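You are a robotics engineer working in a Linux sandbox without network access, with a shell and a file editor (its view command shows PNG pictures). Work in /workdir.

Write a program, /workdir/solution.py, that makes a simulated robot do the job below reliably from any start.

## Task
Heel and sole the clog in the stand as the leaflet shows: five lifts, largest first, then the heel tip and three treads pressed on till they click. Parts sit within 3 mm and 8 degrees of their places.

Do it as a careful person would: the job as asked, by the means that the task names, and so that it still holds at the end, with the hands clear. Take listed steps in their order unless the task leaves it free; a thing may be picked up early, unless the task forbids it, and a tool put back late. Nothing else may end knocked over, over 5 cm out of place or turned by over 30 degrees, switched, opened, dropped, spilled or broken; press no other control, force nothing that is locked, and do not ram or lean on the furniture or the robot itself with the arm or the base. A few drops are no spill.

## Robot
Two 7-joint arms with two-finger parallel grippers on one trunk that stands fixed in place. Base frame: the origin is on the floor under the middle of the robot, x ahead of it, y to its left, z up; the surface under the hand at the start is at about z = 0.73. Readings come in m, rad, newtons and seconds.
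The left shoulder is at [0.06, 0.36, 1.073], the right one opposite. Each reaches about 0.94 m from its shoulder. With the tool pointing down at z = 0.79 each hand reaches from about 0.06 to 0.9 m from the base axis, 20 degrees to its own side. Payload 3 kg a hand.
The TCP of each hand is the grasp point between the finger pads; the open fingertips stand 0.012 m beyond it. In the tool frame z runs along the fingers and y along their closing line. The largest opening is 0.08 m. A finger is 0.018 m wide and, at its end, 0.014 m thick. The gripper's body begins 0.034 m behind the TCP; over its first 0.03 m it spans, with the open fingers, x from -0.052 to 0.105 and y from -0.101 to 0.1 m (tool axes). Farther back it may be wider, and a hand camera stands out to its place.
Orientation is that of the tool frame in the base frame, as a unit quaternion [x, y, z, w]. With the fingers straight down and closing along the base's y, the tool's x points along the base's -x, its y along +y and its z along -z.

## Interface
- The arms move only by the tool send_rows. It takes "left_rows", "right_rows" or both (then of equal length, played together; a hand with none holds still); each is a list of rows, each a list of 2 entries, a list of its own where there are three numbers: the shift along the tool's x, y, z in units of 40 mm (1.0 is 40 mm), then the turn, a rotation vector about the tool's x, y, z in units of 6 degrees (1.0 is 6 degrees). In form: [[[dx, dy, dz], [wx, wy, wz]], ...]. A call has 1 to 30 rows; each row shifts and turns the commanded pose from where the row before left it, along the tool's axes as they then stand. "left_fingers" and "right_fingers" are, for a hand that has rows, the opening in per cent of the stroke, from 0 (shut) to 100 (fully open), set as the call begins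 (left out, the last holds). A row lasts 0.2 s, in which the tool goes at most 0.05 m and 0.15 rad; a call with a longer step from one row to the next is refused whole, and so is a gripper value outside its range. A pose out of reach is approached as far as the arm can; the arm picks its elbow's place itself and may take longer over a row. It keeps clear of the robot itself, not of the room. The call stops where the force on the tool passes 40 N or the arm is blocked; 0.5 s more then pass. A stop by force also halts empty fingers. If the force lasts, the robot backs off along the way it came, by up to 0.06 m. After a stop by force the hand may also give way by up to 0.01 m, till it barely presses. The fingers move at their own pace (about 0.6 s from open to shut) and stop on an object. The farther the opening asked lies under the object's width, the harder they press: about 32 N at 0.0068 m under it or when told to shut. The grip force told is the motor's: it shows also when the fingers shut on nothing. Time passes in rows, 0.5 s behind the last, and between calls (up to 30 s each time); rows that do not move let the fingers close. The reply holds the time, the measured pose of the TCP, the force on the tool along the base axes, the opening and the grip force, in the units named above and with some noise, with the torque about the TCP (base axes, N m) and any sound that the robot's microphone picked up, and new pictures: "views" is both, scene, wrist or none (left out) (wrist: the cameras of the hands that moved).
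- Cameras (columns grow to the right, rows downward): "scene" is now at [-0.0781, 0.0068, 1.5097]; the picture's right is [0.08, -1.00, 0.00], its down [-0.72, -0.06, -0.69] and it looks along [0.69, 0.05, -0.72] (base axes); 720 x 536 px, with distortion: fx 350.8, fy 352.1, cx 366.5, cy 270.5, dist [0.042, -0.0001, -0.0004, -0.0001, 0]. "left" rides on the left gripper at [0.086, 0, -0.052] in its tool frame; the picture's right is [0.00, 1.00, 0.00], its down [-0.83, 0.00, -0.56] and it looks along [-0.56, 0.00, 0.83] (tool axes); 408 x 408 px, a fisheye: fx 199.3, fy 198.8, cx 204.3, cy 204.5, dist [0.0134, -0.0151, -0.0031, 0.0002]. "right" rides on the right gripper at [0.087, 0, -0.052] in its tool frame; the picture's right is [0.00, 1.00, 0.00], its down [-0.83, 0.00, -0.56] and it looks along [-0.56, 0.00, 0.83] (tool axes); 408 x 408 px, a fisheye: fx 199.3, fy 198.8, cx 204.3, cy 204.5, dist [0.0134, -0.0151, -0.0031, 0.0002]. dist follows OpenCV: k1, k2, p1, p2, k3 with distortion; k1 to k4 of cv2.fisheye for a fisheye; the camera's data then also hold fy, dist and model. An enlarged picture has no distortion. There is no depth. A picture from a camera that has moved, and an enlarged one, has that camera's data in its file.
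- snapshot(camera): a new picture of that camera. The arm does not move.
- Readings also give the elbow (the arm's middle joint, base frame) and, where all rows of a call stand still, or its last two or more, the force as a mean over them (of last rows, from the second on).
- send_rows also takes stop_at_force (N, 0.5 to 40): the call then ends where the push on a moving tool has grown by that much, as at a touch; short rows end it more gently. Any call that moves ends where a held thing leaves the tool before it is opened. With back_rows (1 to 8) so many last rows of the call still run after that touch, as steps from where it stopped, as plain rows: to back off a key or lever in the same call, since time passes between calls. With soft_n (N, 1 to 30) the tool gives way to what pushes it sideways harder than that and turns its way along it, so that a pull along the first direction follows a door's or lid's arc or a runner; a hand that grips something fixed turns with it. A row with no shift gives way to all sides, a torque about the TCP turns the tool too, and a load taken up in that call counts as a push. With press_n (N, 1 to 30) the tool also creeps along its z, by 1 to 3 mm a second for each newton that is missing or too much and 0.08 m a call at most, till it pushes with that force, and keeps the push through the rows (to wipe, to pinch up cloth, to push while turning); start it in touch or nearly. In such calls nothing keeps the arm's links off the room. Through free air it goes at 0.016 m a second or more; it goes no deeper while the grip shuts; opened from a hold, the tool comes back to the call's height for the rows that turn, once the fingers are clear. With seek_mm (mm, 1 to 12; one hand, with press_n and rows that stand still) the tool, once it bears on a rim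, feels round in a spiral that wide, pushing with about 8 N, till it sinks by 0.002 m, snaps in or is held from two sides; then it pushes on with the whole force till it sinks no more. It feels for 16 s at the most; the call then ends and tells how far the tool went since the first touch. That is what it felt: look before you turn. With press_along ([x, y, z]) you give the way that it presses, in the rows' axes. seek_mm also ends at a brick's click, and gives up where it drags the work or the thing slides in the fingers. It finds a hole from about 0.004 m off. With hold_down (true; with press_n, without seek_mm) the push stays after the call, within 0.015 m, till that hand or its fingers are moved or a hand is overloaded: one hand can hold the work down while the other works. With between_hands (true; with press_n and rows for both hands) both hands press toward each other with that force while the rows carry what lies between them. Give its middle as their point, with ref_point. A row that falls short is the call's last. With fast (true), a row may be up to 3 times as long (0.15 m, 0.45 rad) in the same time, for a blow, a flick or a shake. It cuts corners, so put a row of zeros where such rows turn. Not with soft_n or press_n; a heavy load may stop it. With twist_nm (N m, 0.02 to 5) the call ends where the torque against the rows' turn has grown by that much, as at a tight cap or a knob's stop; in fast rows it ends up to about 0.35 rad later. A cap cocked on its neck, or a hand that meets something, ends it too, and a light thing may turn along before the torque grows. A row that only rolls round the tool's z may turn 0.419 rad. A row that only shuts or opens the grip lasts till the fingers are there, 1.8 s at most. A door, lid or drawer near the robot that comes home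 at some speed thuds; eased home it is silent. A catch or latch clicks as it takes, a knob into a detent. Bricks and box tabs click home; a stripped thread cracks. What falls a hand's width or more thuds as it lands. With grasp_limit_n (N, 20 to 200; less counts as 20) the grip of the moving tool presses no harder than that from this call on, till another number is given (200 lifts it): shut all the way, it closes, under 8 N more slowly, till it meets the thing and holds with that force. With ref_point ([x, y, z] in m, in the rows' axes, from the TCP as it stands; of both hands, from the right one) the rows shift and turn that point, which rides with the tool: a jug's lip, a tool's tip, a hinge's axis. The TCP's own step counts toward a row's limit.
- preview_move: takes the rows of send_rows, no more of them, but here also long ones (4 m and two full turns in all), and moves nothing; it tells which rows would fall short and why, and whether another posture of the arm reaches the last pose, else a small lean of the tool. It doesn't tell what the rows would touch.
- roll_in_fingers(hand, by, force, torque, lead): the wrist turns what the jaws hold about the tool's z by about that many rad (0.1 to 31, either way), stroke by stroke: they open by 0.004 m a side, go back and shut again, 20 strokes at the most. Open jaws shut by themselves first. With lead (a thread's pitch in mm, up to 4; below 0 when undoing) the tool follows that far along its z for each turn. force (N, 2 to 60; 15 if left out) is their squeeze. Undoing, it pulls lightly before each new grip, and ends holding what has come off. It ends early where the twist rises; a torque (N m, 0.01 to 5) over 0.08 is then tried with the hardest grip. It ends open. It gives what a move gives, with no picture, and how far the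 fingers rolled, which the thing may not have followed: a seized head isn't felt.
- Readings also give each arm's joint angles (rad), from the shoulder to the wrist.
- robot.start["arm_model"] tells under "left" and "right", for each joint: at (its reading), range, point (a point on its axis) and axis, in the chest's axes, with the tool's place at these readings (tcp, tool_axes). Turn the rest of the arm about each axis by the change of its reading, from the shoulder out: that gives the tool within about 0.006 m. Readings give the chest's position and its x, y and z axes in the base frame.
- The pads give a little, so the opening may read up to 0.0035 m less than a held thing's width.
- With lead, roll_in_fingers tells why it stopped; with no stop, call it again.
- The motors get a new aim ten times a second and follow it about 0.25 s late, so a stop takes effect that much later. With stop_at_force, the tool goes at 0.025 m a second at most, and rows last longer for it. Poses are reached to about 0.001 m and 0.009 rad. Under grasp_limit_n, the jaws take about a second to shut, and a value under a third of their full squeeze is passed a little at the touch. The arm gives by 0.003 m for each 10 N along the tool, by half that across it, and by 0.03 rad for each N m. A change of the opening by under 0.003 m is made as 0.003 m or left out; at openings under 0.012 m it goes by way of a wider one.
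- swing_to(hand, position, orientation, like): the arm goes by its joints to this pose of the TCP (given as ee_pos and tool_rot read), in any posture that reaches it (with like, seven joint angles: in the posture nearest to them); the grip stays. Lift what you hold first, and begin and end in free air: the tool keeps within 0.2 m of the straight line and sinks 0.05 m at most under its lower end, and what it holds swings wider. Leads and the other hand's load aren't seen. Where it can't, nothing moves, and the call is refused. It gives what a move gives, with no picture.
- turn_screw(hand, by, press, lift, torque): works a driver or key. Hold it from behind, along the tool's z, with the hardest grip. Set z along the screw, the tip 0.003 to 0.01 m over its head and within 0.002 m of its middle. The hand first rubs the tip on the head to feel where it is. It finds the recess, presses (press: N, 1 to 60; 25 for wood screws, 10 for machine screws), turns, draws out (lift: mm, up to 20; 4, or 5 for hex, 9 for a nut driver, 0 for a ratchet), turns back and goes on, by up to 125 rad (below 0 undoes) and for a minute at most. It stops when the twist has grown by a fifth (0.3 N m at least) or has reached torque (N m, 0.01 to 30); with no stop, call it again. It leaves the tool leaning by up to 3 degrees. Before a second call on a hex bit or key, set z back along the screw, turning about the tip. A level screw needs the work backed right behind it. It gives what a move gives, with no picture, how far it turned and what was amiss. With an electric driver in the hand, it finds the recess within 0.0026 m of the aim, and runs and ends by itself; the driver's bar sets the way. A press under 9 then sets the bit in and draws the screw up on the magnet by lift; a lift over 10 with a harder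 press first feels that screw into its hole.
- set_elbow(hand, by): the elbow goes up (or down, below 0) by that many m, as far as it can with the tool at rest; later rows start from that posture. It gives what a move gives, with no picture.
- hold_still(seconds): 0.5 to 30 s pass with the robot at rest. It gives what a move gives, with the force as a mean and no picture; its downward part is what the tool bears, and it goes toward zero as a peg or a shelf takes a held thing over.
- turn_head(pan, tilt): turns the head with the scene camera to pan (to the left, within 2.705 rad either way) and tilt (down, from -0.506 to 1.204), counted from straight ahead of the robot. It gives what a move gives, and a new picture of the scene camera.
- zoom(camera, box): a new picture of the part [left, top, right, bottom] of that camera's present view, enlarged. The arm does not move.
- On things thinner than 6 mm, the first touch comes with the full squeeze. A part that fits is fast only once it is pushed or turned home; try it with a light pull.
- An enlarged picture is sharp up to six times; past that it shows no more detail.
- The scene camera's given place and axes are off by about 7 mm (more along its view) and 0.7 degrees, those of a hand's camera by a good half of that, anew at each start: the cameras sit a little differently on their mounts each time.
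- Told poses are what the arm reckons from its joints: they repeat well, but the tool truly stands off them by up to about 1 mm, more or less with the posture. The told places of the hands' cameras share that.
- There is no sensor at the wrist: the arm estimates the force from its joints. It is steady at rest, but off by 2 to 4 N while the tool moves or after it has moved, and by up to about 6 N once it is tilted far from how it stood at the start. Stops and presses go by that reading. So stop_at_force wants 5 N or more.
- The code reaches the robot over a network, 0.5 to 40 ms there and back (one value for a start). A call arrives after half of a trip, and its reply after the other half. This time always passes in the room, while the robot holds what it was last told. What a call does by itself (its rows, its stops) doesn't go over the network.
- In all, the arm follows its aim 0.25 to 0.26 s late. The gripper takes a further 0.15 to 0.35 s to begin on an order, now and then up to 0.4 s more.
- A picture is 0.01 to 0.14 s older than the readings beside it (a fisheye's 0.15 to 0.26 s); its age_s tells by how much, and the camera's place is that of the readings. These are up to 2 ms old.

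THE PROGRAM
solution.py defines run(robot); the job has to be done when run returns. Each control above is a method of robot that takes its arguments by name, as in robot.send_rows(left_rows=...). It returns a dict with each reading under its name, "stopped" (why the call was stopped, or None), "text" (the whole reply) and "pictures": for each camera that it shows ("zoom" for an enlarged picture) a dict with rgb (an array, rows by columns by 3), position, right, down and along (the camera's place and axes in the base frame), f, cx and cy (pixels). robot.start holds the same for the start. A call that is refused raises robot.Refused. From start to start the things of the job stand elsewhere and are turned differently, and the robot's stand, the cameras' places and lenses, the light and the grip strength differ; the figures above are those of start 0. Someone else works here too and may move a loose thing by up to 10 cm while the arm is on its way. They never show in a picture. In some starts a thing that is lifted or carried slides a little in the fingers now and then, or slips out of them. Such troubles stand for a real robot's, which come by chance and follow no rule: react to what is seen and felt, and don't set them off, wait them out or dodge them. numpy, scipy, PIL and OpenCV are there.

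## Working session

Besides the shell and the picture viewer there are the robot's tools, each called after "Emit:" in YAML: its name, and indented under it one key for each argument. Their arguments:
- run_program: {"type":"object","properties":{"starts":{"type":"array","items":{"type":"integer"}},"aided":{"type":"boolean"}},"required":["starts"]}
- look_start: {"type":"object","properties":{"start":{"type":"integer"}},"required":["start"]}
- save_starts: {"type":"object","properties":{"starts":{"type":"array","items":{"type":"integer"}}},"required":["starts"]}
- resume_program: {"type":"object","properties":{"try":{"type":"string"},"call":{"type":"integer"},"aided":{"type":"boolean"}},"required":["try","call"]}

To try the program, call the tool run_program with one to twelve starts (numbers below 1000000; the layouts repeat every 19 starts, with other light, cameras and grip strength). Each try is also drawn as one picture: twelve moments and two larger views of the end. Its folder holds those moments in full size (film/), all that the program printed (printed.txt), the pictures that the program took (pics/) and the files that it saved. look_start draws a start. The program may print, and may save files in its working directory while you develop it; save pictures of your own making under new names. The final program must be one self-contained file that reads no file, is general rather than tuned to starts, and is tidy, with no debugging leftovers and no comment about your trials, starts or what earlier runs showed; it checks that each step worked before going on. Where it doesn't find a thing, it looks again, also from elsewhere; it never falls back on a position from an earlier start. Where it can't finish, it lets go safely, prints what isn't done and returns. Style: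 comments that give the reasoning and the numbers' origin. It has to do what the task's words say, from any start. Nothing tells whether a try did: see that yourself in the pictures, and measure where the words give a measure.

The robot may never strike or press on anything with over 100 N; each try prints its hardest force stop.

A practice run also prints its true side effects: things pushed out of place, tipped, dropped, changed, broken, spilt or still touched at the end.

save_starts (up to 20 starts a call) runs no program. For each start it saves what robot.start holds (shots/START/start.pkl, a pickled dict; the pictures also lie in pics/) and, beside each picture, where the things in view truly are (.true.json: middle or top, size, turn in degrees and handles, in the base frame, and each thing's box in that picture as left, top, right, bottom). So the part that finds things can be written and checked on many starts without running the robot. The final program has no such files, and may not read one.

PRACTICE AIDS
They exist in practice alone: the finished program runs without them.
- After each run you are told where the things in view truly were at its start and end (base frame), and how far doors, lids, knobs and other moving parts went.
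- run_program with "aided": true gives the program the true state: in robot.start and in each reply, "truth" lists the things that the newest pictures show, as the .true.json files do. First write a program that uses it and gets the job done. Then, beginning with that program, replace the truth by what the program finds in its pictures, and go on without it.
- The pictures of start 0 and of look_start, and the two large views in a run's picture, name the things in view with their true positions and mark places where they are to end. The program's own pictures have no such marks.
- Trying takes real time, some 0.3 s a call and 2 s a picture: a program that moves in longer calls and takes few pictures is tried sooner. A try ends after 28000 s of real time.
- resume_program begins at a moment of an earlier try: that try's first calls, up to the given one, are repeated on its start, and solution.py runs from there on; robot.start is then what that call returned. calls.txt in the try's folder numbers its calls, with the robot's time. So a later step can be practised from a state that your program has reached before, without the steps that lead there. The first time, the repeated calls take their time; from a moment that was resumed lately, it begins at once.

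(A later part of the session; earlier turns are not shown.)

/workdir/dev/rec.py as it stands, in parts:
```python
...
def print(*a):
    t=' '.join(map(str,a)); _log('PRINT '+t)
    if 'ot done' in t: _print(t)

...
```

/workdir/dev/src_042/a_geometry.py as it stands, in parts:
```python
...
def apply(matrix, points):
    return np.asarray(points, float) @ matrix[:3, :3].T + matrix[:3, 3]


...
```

```bash
cd /workdir; cat src/f_job.py
```

```text
# ---------------------------------------------------------------------------------------------
# The job
# ---------------------------------------------------------------------------------------------

TRAVEL_Z = TABLE_Z + 160            # a carried part then clears the finished heel by 40 mm
TIP_GAP = 2.5                       # the fingertips stay this far above a part's underside
RELEASE = 8.0                       # the fingers open by this much to let go
EMPTY = 25.0                        # jaws that shut to less hold no part: squeezed, a tread is 27 mm
MEETING = (400, 0, TABLE_Z + 300)   # where the two hands meet, clear of clogs and leaflet
APPROACH = 22.0                     # from this far off, the fingers close in on a part
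OBLIQUE, DETOUR = 15, 30            # costs of a grip that isn't square, and of having to grip anew


def raised(matrix, by):
    return pose(z=by) @ matrix


def short_of(where, stance, by):
    """A tool pose on the straight way to a stance on a part's face or edge."""
    if is_steep(stance):
        return where @ stance @ pose(z=-by)
    return where @ pose(z=-by * np.sign(stance[2, 2])) @ stance


def upside_down(grip):
    return grip[2, 2] > 0


def holds(steep):
    """How the pads can lie on a part's rim, seen from a tool that points at its underside.

    Each is (cost, half the length of rim that they bear on, the tool's pose)."""
    if steep:
        for lean, aside in itertools.product((60, 75, 90, 105, -60, -75, -90, -105), (0, -4, 4)):
            yield abs(aside), 9.0, pose(z=aside - THICK / 2, about_y=lean) @ pose(z=-3)
        return
    for lean in (0, 10, -10, 20, -20, 30, 40, 50):
        # Only the lowest 4 mm of a pad bear well on a part; when it leans, that is one of its corners.
        pad = apply(pose(about_y=lean), filled((-9, 9), (0, 0), (0, FINGER_TIP), (0.5, 1, 0.5)))
        lowest = pad[:, 2].max()
        bearing = pad[pad[:, 2] > lowest - 4, 0]
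        middle = (bearing.min() + bearing.max()) / 2
        yield 0.6 * abs(lean), np.ptp(bearing) / 2, pose(-middle, 0, -lowest - TIP_GAP, about_y=lean)


@functools.cache
def grips(part, steep=False):
    """Ways to take a part: (cost, whether square, the tool's pose in its frame, width between the jaws).

    Only square grips will do to mount it. Where there is no room for one, any grip that friction
    holds will do to bring it into the open."""
    ways = [(2 * index, hand_down(x, 0, 0, yaw)) for index, (x, yaw) in enumerate(part.grips)]
    ways += [(OBLIQUE + abs(aside), hand_down(*part.centroid, yaw) @ pose(x=aside))
             for yaw in range(0, 360, 5) for aside in (0, -5, 5, -10, 10)]
    result = []
    for (extra, half, hold), (cost, frame) in itertools.product(holds(steep), ways):
        rim, outward = apply(inverse(frame), part.rim), part.outward @ frame[:3, :3]
        between = np.flatnonzero(abs(rim[:, 0]) < half)
        touched = between[[rim[between, 1].argmin(), rim[between, 1].argmax()]]
        # Where the edge of a pad bears on a slanting side, it tends to squeeze the part out.
        slant = np.max(np.degrees(np.arcsin(abs(outward[touched, 0]))) * (abs(rim[touched, 0]) > half - 1.6))
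        # Contacts that do not face each other turn it.
        (x, y, _), (other_x, other_y, _) = rim[touched]
        skew = np.degrees(np.arctan(abs((x - other_x) / (y - other_y))))
        if slant < 22:
            square = cost < OBLIQUE
            result.append((cost + extra + (slant + skew / 4) * (not square), square,
                           frame @ pose(y=(y + other_y) / 2) @ hold, np.ptp(rim[abs(rim[:, 0]) < 11, 1])))
    return result


def is_square(part, grip):
    return not upside_down(grip) and any(
        abs(wrap(yaw_of(grip) - yaw)) < 6 and np.hypot(grip[0, 3] - x, grip[1, 3]) < 8 for x, yaw in part.grips)


def beside(tool):
    """The pose from which the camera sees, past the held part, the posts that it is to go on."""
    return at_height(pose(*-45 * unit(tool[:3, 0] * [1, 1, 0])) @ tool, TRAVEL_Z)


class Cobbler:
    """Works through the job with one arm at a time."""

    def __init__(self, robot):
        self.robot = robot
        self.arms = [Arm(robot, "left"), Arm(robot, "right")]
        self.arm = self.arms[0]                 # the one at work; the other is parked
        self.bench = Bench()
        self.grip = None                        # the tool's pose in the frame of the part it holds
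        self.surveyed = False
        self.disturbed = None                   # where something went wrong, till it is looked at
        self.tried = []                         # tool poses in which the present part was gone for

    # -- getting about -------------------------------------------------------------------------

    def go(self, *poses):
        if not self.arm.move(*poses):
            raise Trouble(self.arm.reading["stopped"])

    def rise(self):
        if self.arm.aim[2, 3] < TRAVEL_Z - 2:
            self.go(at_height(self.arm.aim, TRAVEL_Z))

    def travel(self, goal):
        self.rise()
        # Where the upper arm passes upright, joints 1 and 3 can wind up against each other till
        # one is at its limit. In that same posture they unwind with the tool nearly at rest.
        arm = self.arm
        if abs(arm.joints[2]) > 1.3:
            upright = at_height(arm.aim, TRAVEL_Z + 30)
            upright[:2, 3] = arm.shoulder[:2] + 455 * unit((arm.aim[:3, 3] - arm.shoulder)[:2])
            self.cross(upright)
            first, _, third, elbow, _, wrist, last = arm.joints
            arm.swing(upright, [first + third, 0.0, 0.0, elbow, 0.0, wrist, last])
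            DBG('unwound','',(round(third,2),np.round(arm.joints,2)))
        self.cross(goal)

    def cross(self, goal):
        """Cross over to a pose. The hand draws back to turn if it lacks the room or the reach."""
        arm, relief = self.arm, self.bench.clog is not None and self.bench.relief()
        for back in (pose(x=-distance) for distance in (0, 80, 160)):
            route = [back @ arm.aim] + arm.turning_path(back @ arm.aim, back @ goal) + [goal]
            if not relief or all(relief.clash(tool, STROKE) == 0 and arm.stretch(tool) < 712 for tool in route[1:-2]):
                break
        self.go(*route)

    def park(self):
        """Draw the hand back in front of its shoulder, out of the other's way and of the head's view."""
        self.travel(hand_down(380, 480 * self.arm.outward, TABLE_Z + 270, 180))

    def use(self, arm):
        if arm is not self.arm:
            self.park()
            self.arm = arm

    def overlook(self, place, z=TRAVEL_Z, heading=None):
        """Bring a hand camera as nearly over a place as can be. False if none gets there."""
        relief, blockers, options = self.bench.relief(), self.bench.blockers(), []
        ring = circle(place + THICK * UP, 25, np.arange(0, 360, 30))[0]
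        for arm, yaw, back, lean in itertools.product(self.arms, range(0, 360, 30), (80, 40, 0), (0, 20)):
            tool = hand_down(*place[:2], z, yaw) @ pose(x=-back, about_y=lean)
            turn = arm.twist(tool) - arm.twist(arm.aim) if heading is None else 5 * wrap(yaw - heading)
            cost = abs(turn) / 10 - back / 2 + lean + arm.stretch(tool) / 8 + 15 * (arm is not self.arm)
            if arm.reaches(tool) and arm.stretch(tool) < 712:
                veiled = heading is None and hidden((tool @ arm.mount)[:3, 3], ring, blockers).mean()
                options.append((cost + 150 * veiled, arm, tool))
        for _, arm, tool in sorted(options, key=lambda option: option[0]):
            if relief.clash(tool, STROKE, ROOMY) == 0:
                self.use(arm)
                self.travel(tool)
                return True
        return False

    # -- looking -------------------------------------------------------------------------------

    def find_mat(self):
        for self.arm in self.arms:
            self.park()
        for pan, tilt in ((0.0, 0.8), (0.5, 0.8), (-0.5, 0.8), (0.0, 0.5), (0.0, 1.1)):
            mat, score = find_mat(View(self.robot.turn_head(pan=pan, tilt=tilt)["pictures"]["scene"]))
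            if score > 0.35:                    # a rectangle that is not the mat gets about 0.25
                return mat
        raise Trouble("the mat is not to be seen")

    def tour(self, arm, shift):
        """Views of an arm's half of the mat: an overview, two from the front, two from behind the clog."""
        self.use(arm)
        views = []
        for x, y, z, yaw in ((-60, 60, 1040, 180), (-150, 130, 950, 180), (-150, 360, 950, 180),
                             (-10, 360, 950, 0), (-10, 110, 950, 0)):
            tool = self.bench.mat @ hand_down(x + shift, arm.outward * (y + shift), z - self.bench.mat[2, 3], yaw)
            while arm.stretch(tool) > 695:
                tool = pose(*5 * unit((arm.shoulder - tool[:3, 3]) * [1, 1, 0])) @ tool
            if arm.reaches(tool):
                self.travel(tool)
                views.append(arm.look())
        find_pads(arm, views)
        return views

    def survey(self, shift):
        """Calibrate both hand cameras and find everything afresh. Returns the views."""
        bench, self.surveyed = self.bench, False
        if bench.mat is None:
            bench.mat = self.find_mat()
        right, left = (self.tour(arm, shift) for arm in self.arms[::-1])
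        if not (bench.find_clog(self.arms[0], left) or bench.find_clog(self.arms[1], right)):
            bench.mat = bench.clog = None
            return []
        for arm, views in ((self.arms[1], right), (self.arms[0], left)):
            bench.clog, _ = calibrate(arm, views, bench.clog, bench.stacked())
        bench.chart(left[:1] + right[:1], left + right)
        self.surveyed = True
        return left + right

    def all_round(self, place, z):
        """Bring a hand camera to four sides of a place, with a pause at each."""
        for heading in (180, 270, 0, 90):
            if self.overlook(place + 80 * pose(yaw=heading)[:3, 0], z, heading):
                yield

    def look_round(self, place):
        """Look at the bench round a place. Returns the views."""
        views = []
        for _ in self.all_round(place, TRAVEL_Z + 60):
            views.append(self.arm.look())
            self.bench.note_bare(views[-1])
        self.bench.find_parts(views, place, 190)
        return views

    def searches(self, part):
        """Search ever more widely for a part, with a pause after each search."""
        bench = self.bench
        place, self.disturbed = self.disturbed, None
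        if self.surveyed and place is None and part in bench.loose:
            place = bench.loose[part][:3, 3]
            yield
        if self.surveyed and place is not None:
            yield from self.search_in(self.look_round(place), part, place, 190)
        for shift in (0, 40, -40):
            if views := self.survey(shift):
                yield from self.search_in(views, part, bench.mat[:3, 3], np.inf)

    def search_in(self, views, part, centre, radius):
        """Parts that lie flat are already noted; the rarer ways to lie take longer to find."""
        yield
        for find in (self.bench.find_fallen, self.bench.find_on_edge):
            find(part, views, centre, radius)
            yield

    def inspect(self, near):
        """See from close by what lies at a place. Returns how well each part fits it."""
        bench, fits, views = self.bench, {}, []
        window = apply(near, box((-38, 38), (-38, 38), (THICK / 2,)))
        from_all_round = (self.arm.look_at(window, 5) for _ in self.all_round(near[:3, 3], TRAVEL_Z))
        if is_steep(near):
            views = list(from_all_round)
        elif self.overlook(near[:3, 3]):
            views = [self.arm.look_at(window, 0)]
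        if views:
            fits = bench.identify(views, near, 12)
            found = max(fits, key=lambda candidate: fits[candidate][1]); DBG('inspect',self.wanted.name,{p.name:round(f[1],2) for p,f in fits.items() if f[1]>.25},fits[found][0],views[-1],found)
        for part, (where, score) in fits.items():
            # One view tells only to 5 mm how high a part lies that has fallen on something.
            top = apply(where, part.solid.corners)[:, 2].max()
            if self.tried and score > SEEN and top > bench.mat[2, 3] + THICK + 2:
                views += from_all_round
                fits[part] = fit(part, where, views, PROPPED, bench.blockers(), (5.0, 3.0, 2.0, 1.2))[0], score
                DBG('refined',part.name,difference(where,fits[part][0]).round(1),fits[part][0],views[-1],part)
        bench.forget(near)
        if any(score > SEEN for _, score in fits.values()):
            bench.confirm(fits)
        return fits

    def locate(self, part):
        """The pose of a loose part, as just seen from close by."""
        bench = self.bench
        self.wanted = part; DBG('locate',part.name,'')
        for _ in self.searches(part):
            for _ in range(8):
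                if part in bench.loose:
                    fits = self.inspect(bench.loose[part])
                    if part in fits and bench.loose.get(part) is fits[part][0]:
                        return bench.loose[part]
        raise NotFound("it is not to be seen")

    def find_posts(self, part):
        """Measure anew where the clog is, as this arm sees it in this posture, round a part's posts."""
        bench, arm = self.bench, self.arm
        window = box(part.seat[0, 3] + np.array([-32, 32]), (-36, 36), (part.seat[2, 3], PIN_TOP))
        view = arm.look_at(apply(bench.clog, window), 0)
        blockers = bench.stacked() + [(part.solid, view.tool @ inverse(self.grip), 2.0)]
        clog, score = max((fit(CLOG, bench.clog, [view], (2, 2, 0.4, 0.1, 0.1, 0.5), blockers, reaches)
                           for reaches in ((3.0, 2.0, 1.2, 0.8), (8.0, 5.0, 3.0, 2.0, 1.2, 0.8))), key=score_of)
        DBG('posts',part.name,(difference(bench.clog,clog).round(2),round(score,2)),clog,view,CLOG)
        self.surveyed = score > 0.5
        if self.surveyed:
            bench.clog = clog
        return self.surveyed

    def measure_grip(self, part, widely=True):
        """See how the part really sits in the fingers. False if that is not clear."""
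        arm = self.arm
        view = arm.look_at(apply(arm.tool @ inverse(self.grip), part.solid.corners), 9)
        if arm.opening < EMPTY:
            raise Trouble("it is not in the fingers")
        grip, score = fit_held(part, view, self.grip, widely)
        DBG('grip',part.name,(difference(inverse(self.grip),inverse(grip)).round(2),round(score,2),round(arm.opening,1)),view.tool@inverse(grip),view,part)
        if score > SEEN:
            self.grip = grip
        return score > SEEN

    # -- picking up and setting down -----------------------------------------------------------

    def seating(self, arm, part, grip, width, relief):
        """The tool's pose for letting go of a part on the clog; None if this grip won't do."""
< truncated lines 299-369 >
...pply(where, part.centroid + THICK / 2 * UP)
        foot = corners[corners[:, 2] < corners[:, 2].min() + 15]
        room = distances(relief.heights > self.bench.mat[2, 3] + 30)

        def gain(way):
            return np.diff(room[tuple(cells_of(np.array([middle, middle + 30 * way])).T)])[0]

        ways = [way for way in sorted(circle((0, 0, 0), 1, np.arange(0, 360, 15))[0], key=gain, reverse=True)
                if gain(way) > 0 and any(relief.depth(foot + far * way, TIGHT) < 3 for far in (15, 30))]
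        # With the jaws open, one finger does it and the hand stands well to one side.
        for far, aside, way, lean, side, yaw in itertools.product(
                (40, 27), (0, 14, -14), ways, (0, 10, -10, 20, -20, 35), (0, 1, -1), range(0, 360, 5)):
            opening, back = STROKE * abs(side), np.max((middle - corners) @ way) + 20 - 5 * abs(side)
            behind = middle + aside * np.cross(UP, way) - back * way
            tip = hand_down(*behind[:2], foot[:, 2].min() + TIP_GAP, yaw, lean)
            start = tip @ pose(9 * np.sign(lean), side * (opening / 2 + 7), -FINGER_TIP)
            # The lowest edge of the fingertip has to lead, and to meet the part well below its top.
            if lean * (way @ start[:3, 0]) > 12:
                continue
            limit = itself.depth((tip[:3, 3] + (far - 6) * way)[None], CLOSE) - 4
            stroke = [pose(*share * far * way) @ start for share in (0, 1, 0.33, 0.67)]
            if all(relief.clash(tool, opening, TIGHT) < limit for tool in stroke):
                rise = max(relief.clash(tool, opening, TIGHT) for tool in stroke)
                stroke = [raised(tool, rise) for tool in stroke]
                yield from ((arm, opening, *stroke[:2]) for arm in self.arms
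                            if itself.clash(stroke[0], opening, TIGHT) == 0
                            and all(relief.admits(arm, tool) for tool in stroke))

    def shove(self, part, where):
        """Push a part out of a tight place, in a way that has not been tried yet."""
        for arm, opening, start, end in self.shoves(part, where):
            if all(apart(end, earlier)[0] > 10 for earlier in self.tried):
                DBG('shove',part.name,(arm.side,opening,round(yaw_of(start)),round(tilt_of(start)),start[:3,3].round(),(end-start)[:3,3].round()))
                self.tried.append(end)
                self.use(arm)
                arm.grip(opening)
                self.travel(at_height(start, TRAVEL_Z))
                if arm.feel(raised(start, 15), 5.0) and arm.feel(start, 2.0):
                    arm.feel(end, 3.0)
                DBG('shoved',part.name,((arm.tool-end)[:3,3].round(1),arm.reading[arm.side+'_ft_force']))
                self.bench.forget(where)
                return self.rise()

    def pick(self, part):
        where = self.locate(part)
        for _, arm, grip, opening, aside in itertools.islice(self.plans(part, where), 10):
            stance = grip @ pose(y=aside)
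            self.use(arm)
            arm.grip(opening)
            self.travel(at_height(short_of(where, stance, APPROACH), TRAVEL_Z))
            if arm.previews_well(where @ stance):
                break
        else:
            self.shove(part, where)
            raise Trouble("there was no room for the hand round it")
        DBG('plan',part.name,(arm.side,'cost',round(_),'yaw',round(yaw_of(grip)),'tilt',round(tilt_of(grip)),round(opening),aside,grip[:3,3].round(1)))
        self.tried.append(where @ stance)
        self.grip = self.seize(arm, part, where, stance) @ pose(y=-aside)
        self.bench.forget(where)
        self.go(raised(arm.aim, 20))
        self.rise()
        self.measure_grip(part)

    def turn_over(self, part):
        """Pass a part that lay upside down to the other hand, which takes it by its top."""
        giver, (taker,) = self.arm, (arm for arm in self.arms if arm is not self.arm)
        self.park()
        homes = [(arm, arm.aim, arm.joints) for arm in (giver, taker)]
        # The two pairs of fingers close across each other, and the cameras stand either side of upright.
        _, _, stance, width = min((way for way in grips(part) if abs(way[2][:3, 1] @ self.grip[:3, 1]) < 0.4),
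                                  key=lambda way: way[0])
        x, y = stance[:2, 0] + self.grip[:2, 0]
        quarter = -90 * taker.outward
        where = pose(*MEETING, about_x=quarter) @ pose(yaw=quarter - np.degrees(np.arctan2(y, x)))
        try:
            taker.grip(width + 14)
            if not (giver.swing(where @ self.grip, giver.joints)
                    and taker.swing(short_of(where, stance, 70), taker.joints)):
                raise Trouble("the hands do not get together")
            self.measure_grip(part)
            grip = self.seize(taker, part, giver.tool @ inverse(self.grip), stance)
            giver.grip(giver.opening + RELEASE + 2)
            self.arm, self.grip = taker, grip
        finally:
            if self.arm is giver:
                taker.grip(width + 14)
            for arm, home, joints in sorted(homes, key=lambda entry: entry[0] is self.arm):
                if tilt_of(arm.aim) > 10 and not (arm.move(arm.aim @ pose(z=-50)) and arm.swing(home, joints)):
                    arm.swing(home, joints)
        self.measure_grip(part)

    def let_go(self):
        self.arm.grip(self.arm.opening + RELEASE + 2)
        self.grip = None
        self.rise()

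    def set_down(self, part):
        """Lay the held part flat in an open place, if possible so that it can be taken with a square grip."""
        arm, relief, grip = self.arm, self.bench.relief(), self.grip
        if is_steep(grip):
            # The hand cannot lie level. It leans by 40 degrees, and the part topples the rest of the way.
            across, _, along = grip[2, :3] * np.sign(grip[2, 0])
            grip = grip @ pose(about_y=40 - np.degrees(np.arctan2(across, -along)))
        heading = yaw_of(arm.tool @ inverse(grip))
        side = TURN_OVER if upside_down(grip) else np.eye(4)
        dip = -apply(side @ grip @ inverse(self.grip), part.solid.corners)[:, 2].min()
        places = self.bench.free_places(arm.tool[:3, 3])
        for limit, place, turn in itertools.product((DETOUR, np.inf), places, (0, 45, -45, 90, -90)):
            where = pose(*place, yaw=heading + turn) @ side
            tool = raised(where @ grip, dip)
            if relief.admits(arm, tool) and (rise := relief.clash(tool, arm.opening + RELEASE)) < 15 \
                    and next(self.plans(part, where), [np.inf])[0] < limit:
                break
        else:
            raise Trouble("there is no free place to lay it")
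        DBG('setdown',part.name,(place,turn,rise))
        self.travel(at_height(tool, TRAVEL_Z))
        if arm.feel(raised(tool, rise + 12), 5.0):
            arm.feel(raised(tool, rise), 1.5)
        if arm.opening < EMPTY:
            raise Trouble("it is not in the fingers")
        self.bench.confirm({part: (where, 1.0)})
        self.let_go()

    # -- mounting ------------------------------------------------------------------------------

    def mount(self, part, seek):
        """Put the held part on its posts and let go. False if its grip does not allow that."""
        arm, bench, relief = self.arm, self.bench, self.bench.relief()
        over = (PIN_TOP if part in HEEL_PARTS else STUD_TOP) - part.seat[2, 3]

        def lifted(by):
            return raised(bench.clog @ part.seat @ self.grip, by)

        def goal():
            return self.seating(arm, part, self.grip, arm.opening, relief)

        def on_top():
            # The posts' tapered ends go 3.5 mm or more into a socket before they bind.
            return arm.tool[2, 3] > lifted(over - 2.2)[2, 3] and not arm.clicked

        if goal() is None:
            return False
        arm.clicked = False
        self.travel(beside(lifted(0)))
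        if not (self.measure_grip(part) and self.find_posts(part)) or goal() is None:
            return False
        self.go(at_height(lifted(0), TRAVEL_Z), lifted(over + 8))
        if not self.measure_grip(part, widely=False):
            raise Trouble("it has shifted in the fingers")
        if (end := goal()) is None:
            return False
        self.go(lifted(over + 2.5))
        arm.settle(lifted(over + 2.5))
        arm.feel(lifted(over - 6), 1.2)
        DBG('touch',part.name,(difference(lifted(0),arm.tool).round(2),over,arm.clicked))
        if on_top() and seek:
            arm.press(10, seek_mm=5)
            DBG('seek',part.name,(difference(lifted(0),arm.tool).round(2),arm.reading['text'][:300]))
        if on_top():
            raise Trouble("it sits on top of its posts")
        if part.is_lift:
            arm.feel(at_height(arm.aim, end[2, 3] + 0.5), 3.0)
        else:
            arm.press_till_click()
        DBG('down',part.name,(difference(lifted(0),arm.tool).round(2),arm.clicked,arm.reading[arm.side+'_ft_force']))
        if arm.opening < EMPTY:
            raise Trouble("it is not in the fingers")
        self.let_go()
        return True

    def seen_on_seat(self, part):
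        """How far the part is off its place on the clog (six numbers); None if it is not there.

        The hand has to be over it, so that the camera looks at a slant: from straight above, the
        lift below looks just the same."""
        seat = self.bench.clog @ part.seat
        view = self.arm.look_at(apply(seat, part.solid.corners), 12)
        fits = [fit(part, raised(seat, z), [view], (1, 1, 2, 2, 2, 3), reaches=reaches)
                for z in (0, 3, 6, 10, 15) for reaches in ((1.2, 0.8, 0.8), (3.0, 2.0, 1.2, 0.8))]
        where, score = max(fits, key=lambda result: result[1] - 0.01 * apart(seat, result[0])[0])
        DBG('seat',part.name,(difference(seat,where).round(2),round(score,2)),where,view,part)
        off = difference(seat, where)
        return off if score > SEEN and np.linalg.norm(off[:2]) < 3 and off[2] > -3 else None

    def fell_into_place(self, part):
        """Whether a part that has left the hand over its place is seen, and then felt, to lie there."""
        over_it = self.surveyed and np.linalg.norm((self.arm.tool - self.bench.clog @ part.seat)[:2, 3]) < 25
        return over_it and self.seen_on_seat(part) is not None and self.press_home(part)

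    def press_home(self, part):
        """Press a part down with the fingertips; on a lift they stand either side of the pins.

        Returns whether they have stopped at the height of its top."""
        arm = self.arm
        seat = self.bench.clog @ part.seat
        stances = [seat @ hand_down(2 * (part in HEEL_PARTS), 0, THICK + FINGER_TIP, yaw) for yaw in (0, 180)]
        tool = min(stances, key=lambda stance: abs(arm.twist(stance)))
        arm.grip(14 if part.is_lift else 0)
        self.travel(at_height(tool, TRAVEL_Z))
        if arm.feel(raised(tool, 15), 4.0):
            arm.feel(raised(tool, -1), 1.5)
        if part.is_lift:
            arm.press(10)
        else:
            arm.press_till_click()
        DBG('pressed',part.name,(difference(tool,arm.tool).round(2),arm.clicked))
        felt = abs(arm.tool[2, 3] - tool[2, 3]) < 3
        self.rise()
        arm.grip(60)
        return felt

    def secure(self, part):
        """Make sure that a part is home: by its click, or, for a lift, by where it lies."""
        for pressed in (False, True):
            off = self.seen_on_seat(part)
            # The task allows 3 mm and 8 degrees; the picture is good to a third of that.
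            lies_well = off is not None and np.linalg.norm(off[:3]) < 2.2 and np.linalg.norm(off[3:]) < 5
            if self.arm.clicked or lies_well and (part.is_lift or pressed):
                return
            if pressed or off is None or not self.press_home(part):
                raise Trouble("it is not on its place")

    def recover(self):
        """After a mishap: keep what is still held, or else open the hand, and get clear."""
        arm = self.arm
        if self.grip is not None:
            arm.grip(0)
            if arm.opening < EMPTY:
                self.grip = None
                DBG('LOST','',arm.tool[:3,3].round())
        if self.grip is None:
            self.disturbed = arm.tool[:3, 3]
            arm.grip(max(arm.opening + RELEASE, 40))
        self.rise()

    def deliver(self, part, mishaps):
        """Take the held part to the clog. False if it had to be laid down for a new grip instead."""
        if mishaps < 3 and upside_down(self.grip) and not is_steep(self.grip):
            self.turn_over(part)
        if mishaps < 3 and self.mount(part, seek=mishaps > 0):
            return True
        self.set_down(part)
        return False

    def fit_on(self, part):
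        """Fetch a part and put it on, in as many tries as it reasonably takes."""
        self.tried, mishaps, upset = [], 0, False
        for arm in self.arms:
            arm.clicked = False
        for _ in range(16):
            try:
                if upset:                       # getting clear can bring a mishap of its own
                    self.recover()
                placed = upset and self.grip is None and mishaps < 4 and self.fell_into_place(part)
                upset = False
                if self.grip is None and not placed:
                    self.pick(part)
                    mishaps = 0
                if placed or self.deliver(part, mishaps):
                    self.secure(part)
                    self.bench.mounted.append(part)
                    self.disturbed = None
                    return
            except NotFound:
                raise
            except Trouble as trouble:
                print(f"{part.name}: {trouble}; trying again")
                mishaps, upset = mishaps + 1, True
        raise Trouble("it could not be put on")

    def give_up(self, part):
        """Lay down a part that is still held: in a free place, or else on whatever is below it."""
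        try:
            self.recover()
            if self.grip is not None:
                self.set_down(part)
        except Trouble:
            if self.grip is not None:
                self.arm.feel(at_height(self.arm.aim, TABLE_Z + FINGER_TIP + TIP_GAP), 3.0)
            self.let_go()
        self.disturbed = None

    def work(self):
        for part in PARTS:
            try:
                self.fit_on(part)
            except (Trouble, self.robot.Refused) as trouble:
                print(f"{part.name}: {trouble}")
                self.give_up(part)
                if part.is_lift:                # all that follows has to wait for it
                    break
        self.park()


def run(robot):
    cobbler = Cobbler(robot)
    try:
        cobbler.work()
    except (Trouble, robot.Refused) as trouble:
        print("Stopped:", trouble)
    left = ", ".join(part.name for part in cobbler.bench.unmounted)
    print("Not done: " + left if left else "Done: all nine parts are on the clog.")
```

```bash
cd /workdir; sed -n 295,372p src/f_job.py; cat src/d_arm.py
```

```text
    # -- picking up and setting down -----------------------------------------------------------

    def seating(self, arm, part, grip, width, relief):
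        """The tool's pose for letting go of a part on the clog; None if this grip won't do."""
        tool = self.bench.clog @ part.seat @ grip
        if tilt_of(tool) > 14 or not is_square(part, grip) or not (arm.reaches(tool) and arm.reaches(beside(tool))):
            return None
        # The palm meets the pins before the first lifts are down. They slide the rest of the way.
        rise = relief.clash(tool, width + RELEASE)
        return raised(tool, rise) if rise <= (PIN_TOP - THICK - part.seat[2, 3] if part.is_lift else 2.5) else None

    def plans(self, part, where):
        """The grasps that have room, best first: (cost, arm, grip, opening, shift along the jaws).

        With the jaws wider, the hand can stand to one side; they then draw the part to their middle."""
        relief = self.bench.relief(without=part)
        side = TURN_OVER if where[2, 2] < 0 else np.eye(4)
        ways = [(cost + DETOUR * (not square), square, side @ grip, width)
                for cost, square, grip, width in grips(part, is_steep(where))]
        if is_steep(where):                     # then the hand has to come from above, not at its face
            ways = [(cost + tilt_of(where @ grip), square, grip, width)
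                    for cost, square, grip, width in ways if (where @ grip)[2, 2] < -0.8]
        untried = sorted(((cost + abs(aside) / 2 + extra, *way, aside, margin) for cost, *way in ways
                          for aside in (0, -8, 8, -16, 16) for margin, extra in ((ROOMY, 0), (CLOSE, 12), (TIGHT, 70))),
                         key=lambda way: way[0])
        found = []
        for cost, square, grip, width, aside, margin in untried:
            # The cost of a way can only grow when it is tried, so no later one beats these.
            found.sort(key=lambda plan: plan[0])
            while found and found[0][0] <= cost:
                yield found.pop(0)
            stance, opening = grip @ pose(y=aside), width + 2 * abs(aside) + (11 if margin == ROOMY else 7)
            tool = where @ stance
            if opening > STROKE or not (arms := [arm for arm in self.arms if relief.admits(arm, tool)]):
                continue
            # About half the part's thickness must stay between the pads.
            if (rise := relief.clash(tool, opening, margin, width)) > 3.0 \
                    or relief.clash(short_of(where, stance, APPROACH), opening, min(margin, CLOSE)) > 0:
                continue
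            repeats = sum(np.all(np.less(apart(tool, earlier), (12, 25))) for earlier in self.tried)
            if repeats >= (1 if margin == TIGHT else 2):
                continue
            grip = inverse(where) @ raised(where @ grip, rise)
            cost += 3 * rise + 25 * repeats
            for arm in arms:
                detour = square and not upside_down(grip) and self.seating(arm, part, grip, width, relief) is None
                found.append((cost + DETOUR * detour + 3 * (arm is not self.arm)
                              + max(0, arm.stretch(tool) - 670) / 4, arm, grip, opening, aside))
        yield from sorted(found, key=lambda plan: plan[0])

    def seize(self, arm, part, where, stance):
        """Close in on a part and shut the fingers on it. Returns the tool's pose in its frame."""
        if not arm.feel(short_of(where, stance, APPROACH), 5.0):
            raise Trouble("the hand met something on its way")
        # A last look, for someone may have moved it meanwhile. Behind the heel it may not show.
        corners, blockers, seen = apply(where, part.solid.corners), self.bench.blockers(), where
        view = arm.look_at(corners)
        if view.sees(corners, blockers).mean() > 0.3:
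            seen, score = fit(part, where, [view], (3, 3, 1, 1.5, 1.5, 5), blockers)
            DBG('last',part.name,(difference(where,seen).round(2),round(score,2),round(view.sees(corners, blockers).mean(),2)),seen,view,part)
            if score < 0.5 or apart(where, seen)[0] > 5:
                raise Trouble("it has moved")
        level = pose(*(seen - where)[:3, 3]) @ where @ pose(yaw=difference(where, seen)[5])
        if not (arm.feel(short_of(level, stance, 14), 4.0) and arm.feel(level @ stance, 2.0)) \
                and apart(level @ stance, arm.tool)[0] > 3:
            raise Trouble("the fingers met something beside it")
        arm.grip(0)
        if arm.opening < EMPTY:
            raise Trouble("the fingers shut on nothing")
        return inverse(seen) @ arm.tool

    def shoves(self, part, where):
        """Ways to push a part toward the open with a fingertip: (arm, opening, start, end)."""
        relief, itself = self.bench.relief(without=part), Relief(heights_of([(part.solid, where)]))
        corners, middle = apply(where, part.solid.corners), apply(where, part.centroid + THICK / 2 * UP)
        foot = corners[corners[:, 2] < corners[:, 2].min() + 15]
        room = distances(relief.heights > self.bench.mat[2, 3] + 30)

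# ---------------------------------------------------------------------------------------------
# The arms
# ---------------------------------------------------------------------------------------------

ROW_MM, ROW_DEGREES, ROWS_PER_CALL = 40.0, 6.0, 30      # units and limit of send_rows
STILL = [[0.0, 0.0, 0.0], [0.0, 0.0, 0.0]]
LOWER_HALF = unit(box(*[np.linspace(-2.5, 2.5, 11)] * 2, (-1,)))        # of a ball


class Arm:
    """One arm with its hand camera. It keeps track of the pose that it has been commanded to."""

    def __init__(self, robot, side):
        self.robot, self.side = robot, side
        self.outward = 1 if side == "left" else -1
        self.reading = robot.start
        self.lens = robot.start["pictures"][side]
        self.aim = self.tool
        self.clicked = False                    # set when a click is heard while this arm moves
        self.told_mount = inverse(self.tool) @ camera_pose(self.lens)
        self.mount = self.told_mount
        shoulder = np.add(robot.start["chest position"], robot.start["arm_model"][side]["point"][0])
        self.shoulder = 1000 * shoulder

    @property
    def tool(self):
        matrix = np.eye(4)
        matrix[:3, :3] = Rotation.from_quat(self.reading[self.side + "_tool_rot"]).as_matrix()
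        matrix[:3, 3] = 1000 * np.array(self.reading[self.side + "_ee_pos"])
        return matrix

    @property
    def opening(self):
        return 1000 * self.reading[self.side + "_grip_width"]

    @property
    def joints(self):
        return list(self.reading[self.side + "_joint angles"])

    def wrist(self, tool):
        """Where the last joint but one is: 207 mm up the tool and 88 mm toward the shoulder."""
        along = tool[:3, 2]
        offset = self.shoulder - (tool[:3, 3] - 207 * along)
        return tool[:3, 3] - 207 * along + 88 * unit(offset - (offset @ along) * along)

    def stretch(self, tool):
        return np.linalg.norm(self.wrist(tool) - self.shoulder)

    def forearm(self, tool):
        """Points on the underside of the forearm, with the elbow up. It bulges on its inner side."""
        wrist, span = self.wrist(tool), self.stretch(tool)
        # Upper arm and forearm are 327 and 393 mm long; the forearm is cranked by 12 degrees.
        dip = 12 + np.degrees(np.arccos(min(1.0, (span ** 2 + 393 ** 2 - 327 ** 2) / (2 * span * 393))))
        ahead = apply(pose(0, 0, 0, *dip * unit(np.cross(UP, wrist - self.shoulder))), (wrist - self.shoulder) / span)
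        aside = self.outward * unit(np.cross(tool[:3, 2], ahead))
        return np.concatenate([wrist - back * ahead + out * aside + radius * LOWER_HALF for back, out, radius in (
            (0, -10, 55), (0, 30, 55), (0, 70, 55), (70, 80, 38), (130, 75, 38), (210, 15, 65), (290, 0, 62))])

    def twist(self, tool):
        """The last joint's angle, counted from the middle of its range of 164 degrees each way."""
        bearing = np.degrees(np.arctan2(*(tool[:3, 3] - self.shoulder)[1::-1]))
        return wrap(self.outward * (yaw_of(tool) - 180 - bearing) + 45)

    def reaches(self, tool):
        # preview_move puts the limit at a stretch of 720 mm.
        return self.stretch(tool) < 718 and abs(self.twist(tool)) < 150

    def rows_through(self, poses, step, turn):
        rows, here = [], self.aim
        for there in poses:
            shift, spin = np.split(difference(here, there), 2)
            count = int(np.ceil(max(np.linalg.norm(shift) / step, np.linalg.norm(spin) / turn, 1e-6)))
            for done in range(count):
                axes = pose(0, 0, 0, *spin * done / count)[:3, :3]
                rows.append([(shift @ axes / count / ROW_MM).tolist(), (spin / count / ROW_DEGREES).tolist()])
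            here = there
        return rows

    def previews_well(self, goal):
        """Whether the robot itself finds a pose in reach."""
        reply = self.robot.preview_move(**{self.side + "_rows": self.rows_through([goal], 1000, 120)})
        return "fall short" not in reply["text"]

    def send(self, rows, opening=None, **options):
        if opening is not None:
            options[self.side + "_fingers"] = float(np.clip(100 * opening / STROKE, 0, 100))
        self.reading = self.robot.send_rows(**{self.side + "_rows": rows}, **options)
        self.clicked |= "snap" in str(self.reading.get("heard"))
        return self.reading

    def move(self, *poses, step=40.0, **options):
        """Go through the poses and come to rest. False if a force or a lost load stopped the arm."""
        for _ in range(3):
            # Pictures are up to 0.26 s old, and the tool creeps for a second after its last row.
            rows = self.rows_through(poses, step, 7.5) + [STILL] * 4
            for first in range(0, len(rows), ROWS_PER_CALL):
                if self.send(rows[first:first + ROWS_PER_CALL], **options)["stopped"]:
                    self.aim = self.tool
                    return False
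            distance, angle = apart(poses[-1], self.tool)
            if distance < 4.0 and angle < 2.0:
                # Friction leaves the tool a little off its aim; leaning the reckoned aim toward
                # the reading keeps it from drifting without copying that noise.
                self.aim = poses[-1] @ pose(*0.25 * difference(poses[-1], self.tool))
                return True
            self.aim, poses = self.tool, poses[-1:]
        raise Trouble(f"the {self.side} arm falls short of its goal")

    def swing(self, goal, like):
        """Go to a pose by the joints, in the posture nearest to like. False if the arm was stopped."""
        try:
            self.reading = self.robot.swing_to(
                hand=self.side, position=(goal[:3, 3] / 1000).tolist(),
                orientation=Rotation.from_matrix(goal[:3, :3]).as_quat().tolist(), like=like)
        except self.robot.Refused:
            return False
        self.aim = self.tool
        return not self.reading["stopped"]

    def feel(self, goal, step):
        """Move by short rows until something is touched. True if nothing was."""
        # The force reading is off by up to 4 N in motion.
        return self.move(goal, step=step, stop_at_force=8.0)

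    def press(self, force, **options):
        """Push straight down for a while."""
        down = -self.tool[2, :3]
        self.send([STILL] * 10, press_n=force, press_along=down.tolist(), **options)
        self.aim = self.tool

    def press_till_click(self):
        # Push fits take up to 30 N.
        for force in (20, 30):
            if not self.clicked:
                self.press(force)

    def settle(self, target):
        """Work off what friction has left between the tool and the target."""
        for _ in range(3):
            error = difference(self.tool, target)
            if np.linalg.norm(error[:3]) < 0.4 and np.linalg.norm(error[3:]) < 0.5:
                break
            self.move(self.aim @ pose(*0.8 * error))

    def grip(self, opening):
        self.send([STILL] * 6, opening)

    def look(self):
        return View(self.robot.snapshot(camera=self.side)["pictures"][self.side], self)

    def look_at(self, points, margin=8.0):
        """An enlarged view of the points and margin mm round them."""
        camera = self.tool @ self.mount
        pixels = project(self.lens, camera, points)
        size = self.lens["rgb"].shape[0]
        margin *= self.lens["f"] / np.linalg.norm(np.mean(points, axis=0) - camera[:3, 3])
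        # Under a sixth of the picture shows no more detail; over two thirds it is too skewed.
        side = int(np.clip(np.ptp(pixels, axis=0).max() + 2 * margin, size / 6, size / 1.5))
        corner = np.clip((pixels.min(axis=0) + pixels.max(axis=0) - side) / 2, 0, size - side)
        left, top = corner.astype(int).tolist()
        reply = self.robot.zoom(camera=self.side, box=[left, top, left + side, top + side])
        return View(reply["pictures"]["zoom"], self)

    def turning_path(self, start, end):
        """Poses from start to end that take the last joint the way round that its range allows."""
        swing = self.outward * (self.twist(end) - self.twist(start))
        swing += wrap(yaw_of(end) - yaw_of(start) - swing)
        rest = difference(pose(yaw=swing) @ start, end)[3:]
        count = int(max(abs(swing) / 20, apart(start, end)[0] / 80)) + 1
        poses = []
        for share in np.arange(1, count + 1) / count:
            between = pose(yaw=share * swing) @ start @ pose(0, 0, 0, *share * rest)
            between[:3, 3] = (1 - share) * start[:3, 3] + share * end[:3, 3]
            poses.append(between)
        return poses
```

```bash
cd /workdir; cp solution.py dev/x10.py; tail -n 80 solution.py; cat dev/rec.py
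```

```text
import numpy as np
from scipy.spatial.transform import Rotation as R
def show(tag,r):
    t=[(x['name'][:12],np.round(1000*np.array(x.get('centre',x.get('middle',[0,0,0])))).tolist()) for x in r.get('truth',[]) if any(k in x['name'] for k in('ball','toe','unfin','stand'))] if isinstance(r.get('truth'),list) else r.get('truth')
    print(tag,np.round(1000*np.array(r['right_ee_pos']),1),r['right_tool_rot'],'F',r['right_ft_force'],'T',r['right_ft_torque'],'w',r['right_grip_width'],r.get('heard'),r.get('stopped'),str(t)[:260])
def run(robot):
    show('start',robot.start)
    show('snap',robot.snapshot(camera='right'))
    robot.zoom(camera='right',box=[120,120,290,290])
    r=robot.send_rows(right_rows=[[[0,0,0],[0,0,0]]]*6,right_fingers=0,views='wrist'); show('shut',r)
    robot.zoom(camera='right',box=[120,120,290,290])
    for i in range(5):
        up=R.from_quat(r['right_tool_rot']).inv().apply([0,0,3/40]).tolist()
        r=robot.send_rows(right_rows=[[up,[0,0,0]]]+[[[0,0,0],[0,0,0]]]*4,views='wrist'); show('up',r)
    robot.zoom(camera='right',box=[120,120,290,290])


# ---- development wrapper: records every call --------------------------------------------------
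import pickle as _pickle, cv2 as _cv2
class _Rec:
    def __init__(s, robot):
        s._r = robot; s.Refused = robot.Refused; s._f = open('rec.pkl', 'wb'); s.start = robot.start; s.n = 0
        s._put('start', {}, robot.start)
    def _put(s, name, kw, rep):
        rep = dict(rep)
        if rep.get('pictures'):
            rep['pictures'] = {k: dict(p, rgb=_cv2.imencode('.png', p['rgb'], [_cv2.IMWRITE_PNG_COMPRESSION, 1])[1]) for k, p in rep['pictures'].items()}
        _pickle.dump((name, kw, rep), s._f); s._f.flush()
    def __getattr__(s, name):
        def call(**kw):
            rep = s.last = getattr(s._r, name)(**kw); s._put(name, kw, rep); s.n += 1
            if rep.get('stopped') or rep.get('heard'): _log('   [%d] %s: stopped=%s heard=%s' % (s.n, name, (rep.get('stopped') or '')[:110], rep.get('heard')))
            return rep
        return call
_run = run
def run(robot):
    global REC
    REC = _Rec(robot)
    _run(REC)

def DBG(tag,name,info,where=None,view=None,shape=None):
    np.set_printoptions(precision=2,suppress=True,linewidth=200)
    _log('[%d] %s %s %s'%(REC.n,tag,name,str(info).replace('array','').replace('np.float64','')))
    if view is not None:
        with open('dbg.pkl','ab') as f: _pickle.dump(dict(n=REC.n,tag=tag,name=name,where=where,camera=view.camera,tool=view.tool,opening=view.opening,side=view.arm.side,mount=view.arm.mount),f)
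        im=np.ascontiguousarray(view.lens['rgb'][:,:,::-1]); pts=apply(where,shape.contour(apply(inverse(where),view.eye),view.scale(where[:3,3])>3)[0])
        for u,v in view.project(pts[view.sees(pts,())]): cv2.circle(im,(int(round(u*16)),int(round(v*16))),14,(255,0,255),-1,cv2.LINE_AA,4)
        cv2.imwrite('d%03d_%s.jpg'%(REC.n,tag),im)

def SQ(part,grip,arm):
    w=arm.tool@inverse(grip); v=arm.look_at(apply(w,part.solid.corners),7)
    DBG('shut',part.name,arm.opening,v.tool@inverse(grip),v,part)

def _log(t):
    with open('log.txt','a') as f: f.write(t+'\n')
_print=print
def print(*a):
    t=' '.join(map(str,a)); _log('PRINT '+t)
    if 'ot done' in t: _print(t)

_insp=Cobbler.inspect
def _i(k,near):
    f=_insp(k,near)
    for t in (REC.last.get('truth') or []):
        if t['name'].replace(' heel lift',' lift').replace('black ','')==k.wanted.name:
            _log('      truth %s rel %s tilt %s'%(np.round(1000*np.array(t['centre'])),apply(inverse(k.bench.clog),1000*np.array(t['centre'])).round(),t.get('tilt')))
    return f
Cobbler.inspect=_i
```

```bash
cd /workdir; sed -i "s/    show('snap',robot.snapshot(camera='right'))/    robot.snapshot(camera='right')/" solution.py; cp solution.py dev/x10.py; echo ok
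```

```text
ok
```

Emit:
resume_program:
  try: "runs/042_start3016"
  call: 338
  aided: true

```text
start 3016: the program ran to its end; ended at 837 s after 10 calls; force stops 0; side effects: clog tread1 is still touched; picture: runs/044_start3016/film.png
truly, at the start (base frame, m): largest heel lift middle [0.66, 0.173, 0.741], turned -82.0 degrees; large heel lift middle [0.671, 0.313, 0.741], turned -90.0 degrees; medium heel lift middle [0.557, 0.169, 0.741], turned 45.0 degrees; small heel lift middle [0.679, 0.088, 0.741], turned 19.0 degrees; smallest heel lift middle [0.572, 0.352, 0.739], turned 1.0 degrees; black heel tip middle [0.741, -0.015, 0.741], turned -37.0 degrees; ball tread middle [0.533, -0.221, 0.741], turned -11.0 degrees; front tread middle [0.569, -0.296, 0.741], turned -90.0 degrees; toe plate middle [0.598, -0.214, 0.741], turned 89.0 degrees; unfinished wooden clog middle [0.575, -0.02, 0.792], turned -90.0 degrees; finished wooden clog middle [0.702, -0.245, 0.778], turned -90.0 degrees; iron shoe stand middle [0.575, -0.02, 0.774], turned -90.0 degrees; green shorts middle [0.746, 0.512, 0.763], its own corners (two of the hem, then the upper outer ends) [[0.7, 0.523, 0.731], [0.709, 0.394, 0.731], [0.814, 0.394, 0.736], [0.839, 0.543, 0.732]], the middle of its top edge [0.766, 0.437, 0.731], 18% lying open; teal work mat middle [0.63, -0.02, 0.733], turned -90.0 degrees; clog leaflet middle [0.896, -0.143, 0.863], turned -88.0 degrees
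truly, at the end (base frame, m): largest heel lift middle [0.577, 0.065, 0.781], turned -91.0 degrees; large heel lift middle [0.577, 0.064, 0.791], turned -91.0 degrees; medium heel lift middle [0.578, 0.062, 0.801], turned -91.0 degrees; small heel lift middle [0.578, 0.061, 0.811], turned -91.0 degrees; smallest heel lift middle [0.578, 0.06, 0.821], turned -91.0 degrees; black heel tip middle [0.577, 0.059, 0.832], turned -91.0 degrees; ball tread middle [0.607, -0.09, 0.843], turned -82.0 degrees; front tread middle [0.569, -0.297, 0.741], turned -90.0 degrees; toe plate middle [0.575, -0.122, 0.831], turned -91.0 degrees; unfinished wooden clog middle [0.576, -0.026, 0.792], turned -91.0 degrees; iron shoe stand middle [0.576, -0.025, 0.774], turned -90.0 degrees; teal work mat middle [0.63, -0.021, 0.733], turned -90.0 degrees; finished wooden clog middle [0.702, -0.246, 0.778], turned -90.0 degrees; clog leaflet middle [0.896, -0.143, 0.863], turned -88.0 degrees; green shorts middle [0.746, 0.512, 0.763], its own corners (two of the hem, then the upper outer ends) [[0.7, 0.523, 0.731], [0.709, 0.394, 0.731], [0.814, 0.394, 0.736], [0.839, 0.543, 0.732]], the middle of its top edge [0.766, 0.437, 0.731], 18% lying open
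start [609.2 -95.8 842.4] [0.993, 0.086, -0.084, -0.001] F [2.1, -1.4, 1.1] T [0.19, 0.1, 0.11] w 0.0731 None None [('ball tread', [605.0, -80.0, 831.0]), ('toe plate', [576.0, -116.0, 831.0]), ('unfinished w', [576.0, -20.0, 792.0]), ('iron shoe st', [575.0, -20.0, 774.0])]
shut [608.2 -86.  844.6] [0.993, 0.084, -0.082, -0.007] F [-0.4, 16.0, 0.9] T [0.6, 0.05, -0.23] w 0.0296 None None [('ball tread', [605.0, -86.0, 832.0]), ('toe plate', [575.0, -120.0, 831.0]), ('unfinished w', [576.0, -24.0, 792.0]), ('iron shoe st', [576.0, -23.0, 774.0])]
up [607.9 -86.6 845.8] [0.993, 0.085, -0.083, -0.006] F [-0.4, 14.1, -1.1] T [0.64, -0.03, -0.17] w 0.029 None None [('ball tread', [606.0, -86.0, 833.0]), ('toe plate', [575.0, -121.0, 831.0]), ('unfinished w', [576.0, -25.0, 792.0]), ('iron shoe st', [576.0, -24.0, 774.0])]
up [607.7 -87.9 847.8] [0.993, 0.084, -0.083, -0.005] F [-1.1, 11.6, -3.4] T [0.63, -0.21, -0.11] w 0.0286 None None [('ball tread', [606.0, -88.0, 835.0]), ('toe plate', [575.0, -122.0, 831.0]), ('unfinished w', [576.0, -25.0, 792.0]), ('iron shoe st', [576.0, -25.0, 774.0])]
up [608.  -89.4 851.3] [0.993, 0.081, -0.083, -0.005] F [-0.9, 10.6, -1.9] T [0.52, -0.06, -0.36] w 0.0283 None None [('ball tread', [606.0, -89.0, 838.0]), ('toe plate', [575.0, -122.0, 831.0]), ('unfinished w', [576.0, -26.0, 792.0]), ('iron shoe st', [576.0, -25.0, 774.0])]
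up [608.3 -89.6 853.8] [0.993, 0.081, -0.083, -0.005] F [-0.9, 9.1, -2.5] T [0.47, -0.16, -0.33] w 0.0283 None None [('ball tread', [606.0, -89.0, 841.0]), ('toe plate', [575.0, -122.0, 831.0]), ('unfinished w', [576.0, -26.0, 792.0]), ('iron shoe st', [576.0, -25.0, 774.0])]
up [608.3 -90.3 856.5] [0.993, 0.082, -0.083, -0.006] F [-0.9, 9.8, -3.1] T [0.34, -0.23, -0.25] w 0.0283 None None [('ball tread', [607.0, -90.0, 843.0]), ('toe plate', [575.0, -122.0, 831.0]), ('unfinished w', [576.0, -26.0, 792.0]), ('iron shoe st', [576.0, -25.0, 774.0])]
```

```bash
cd /workdir; cat > solution.py <<'EOF'
import numpy as np
from scipy.spatial.transform import Rotation as R
def show(tag,r):
    t=[(x['name'][:8],np.round(1000*np.array(x.get('centre',x.get('middle',[0,0,0])))).astype(int).tolist()) for x in r.get('truth',[]) if any(k in x['name'] for k in('ball','unfin','stand'))] if isinstance(r.get('truth'),list) else r.get('truth')
    print(tag,r['time'],np.round(1000*np.array(r['right_ee_pos']),1),r['right_tool_rot'],'F',r['right_ft_force'],'T',r['right_ft_torque'],'w',r['right_grip_width'],r.get('heard'),r.get('stopped'),str(t)[:260])
S=[[0,0,0],[0,0,0]]
def run(robot):
    show('start',robot.start)
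    r=robot.send_rows(right_rows=[S]*10,right_fingers=0,views='wrist',soft_n=5); show('shut',r)
    for d in (20,40,10):
        up=R.from_quat(r['right_tool_rot']).inv().apply([0,0,d/40]).tolist()
        r=robot.send_rows(right_rows=[[up,[0,0,0]]]+[S]*4,views='wrist'); show('up',r)
EOF
grep -n "33[5-9]\|34[0-9]" runs/042_start3016/calls.txt | sed -n 1,40p | cut -c1-220 | grep "^3[34]"
```

```text
335:335 822.5 s send_rows
336:336 822.5 s zoom
337:337 824.5 s send_rows
338:338 827.2 s send_rows
339:339 829.5 s send_rows
340:340 831.0 s send_rows
341:341 832.5 s send_rows
342:342 834.1 s send_rows
343:343 835.6 s send_rows
344:344 835.6 s zoom
345:345 839.9 s send_rows
346:346 846.4 s send_rows
347:347 849.5 s send_rows
348:348 852.1 s send_rows
349:349 854.2 s send_rows
```

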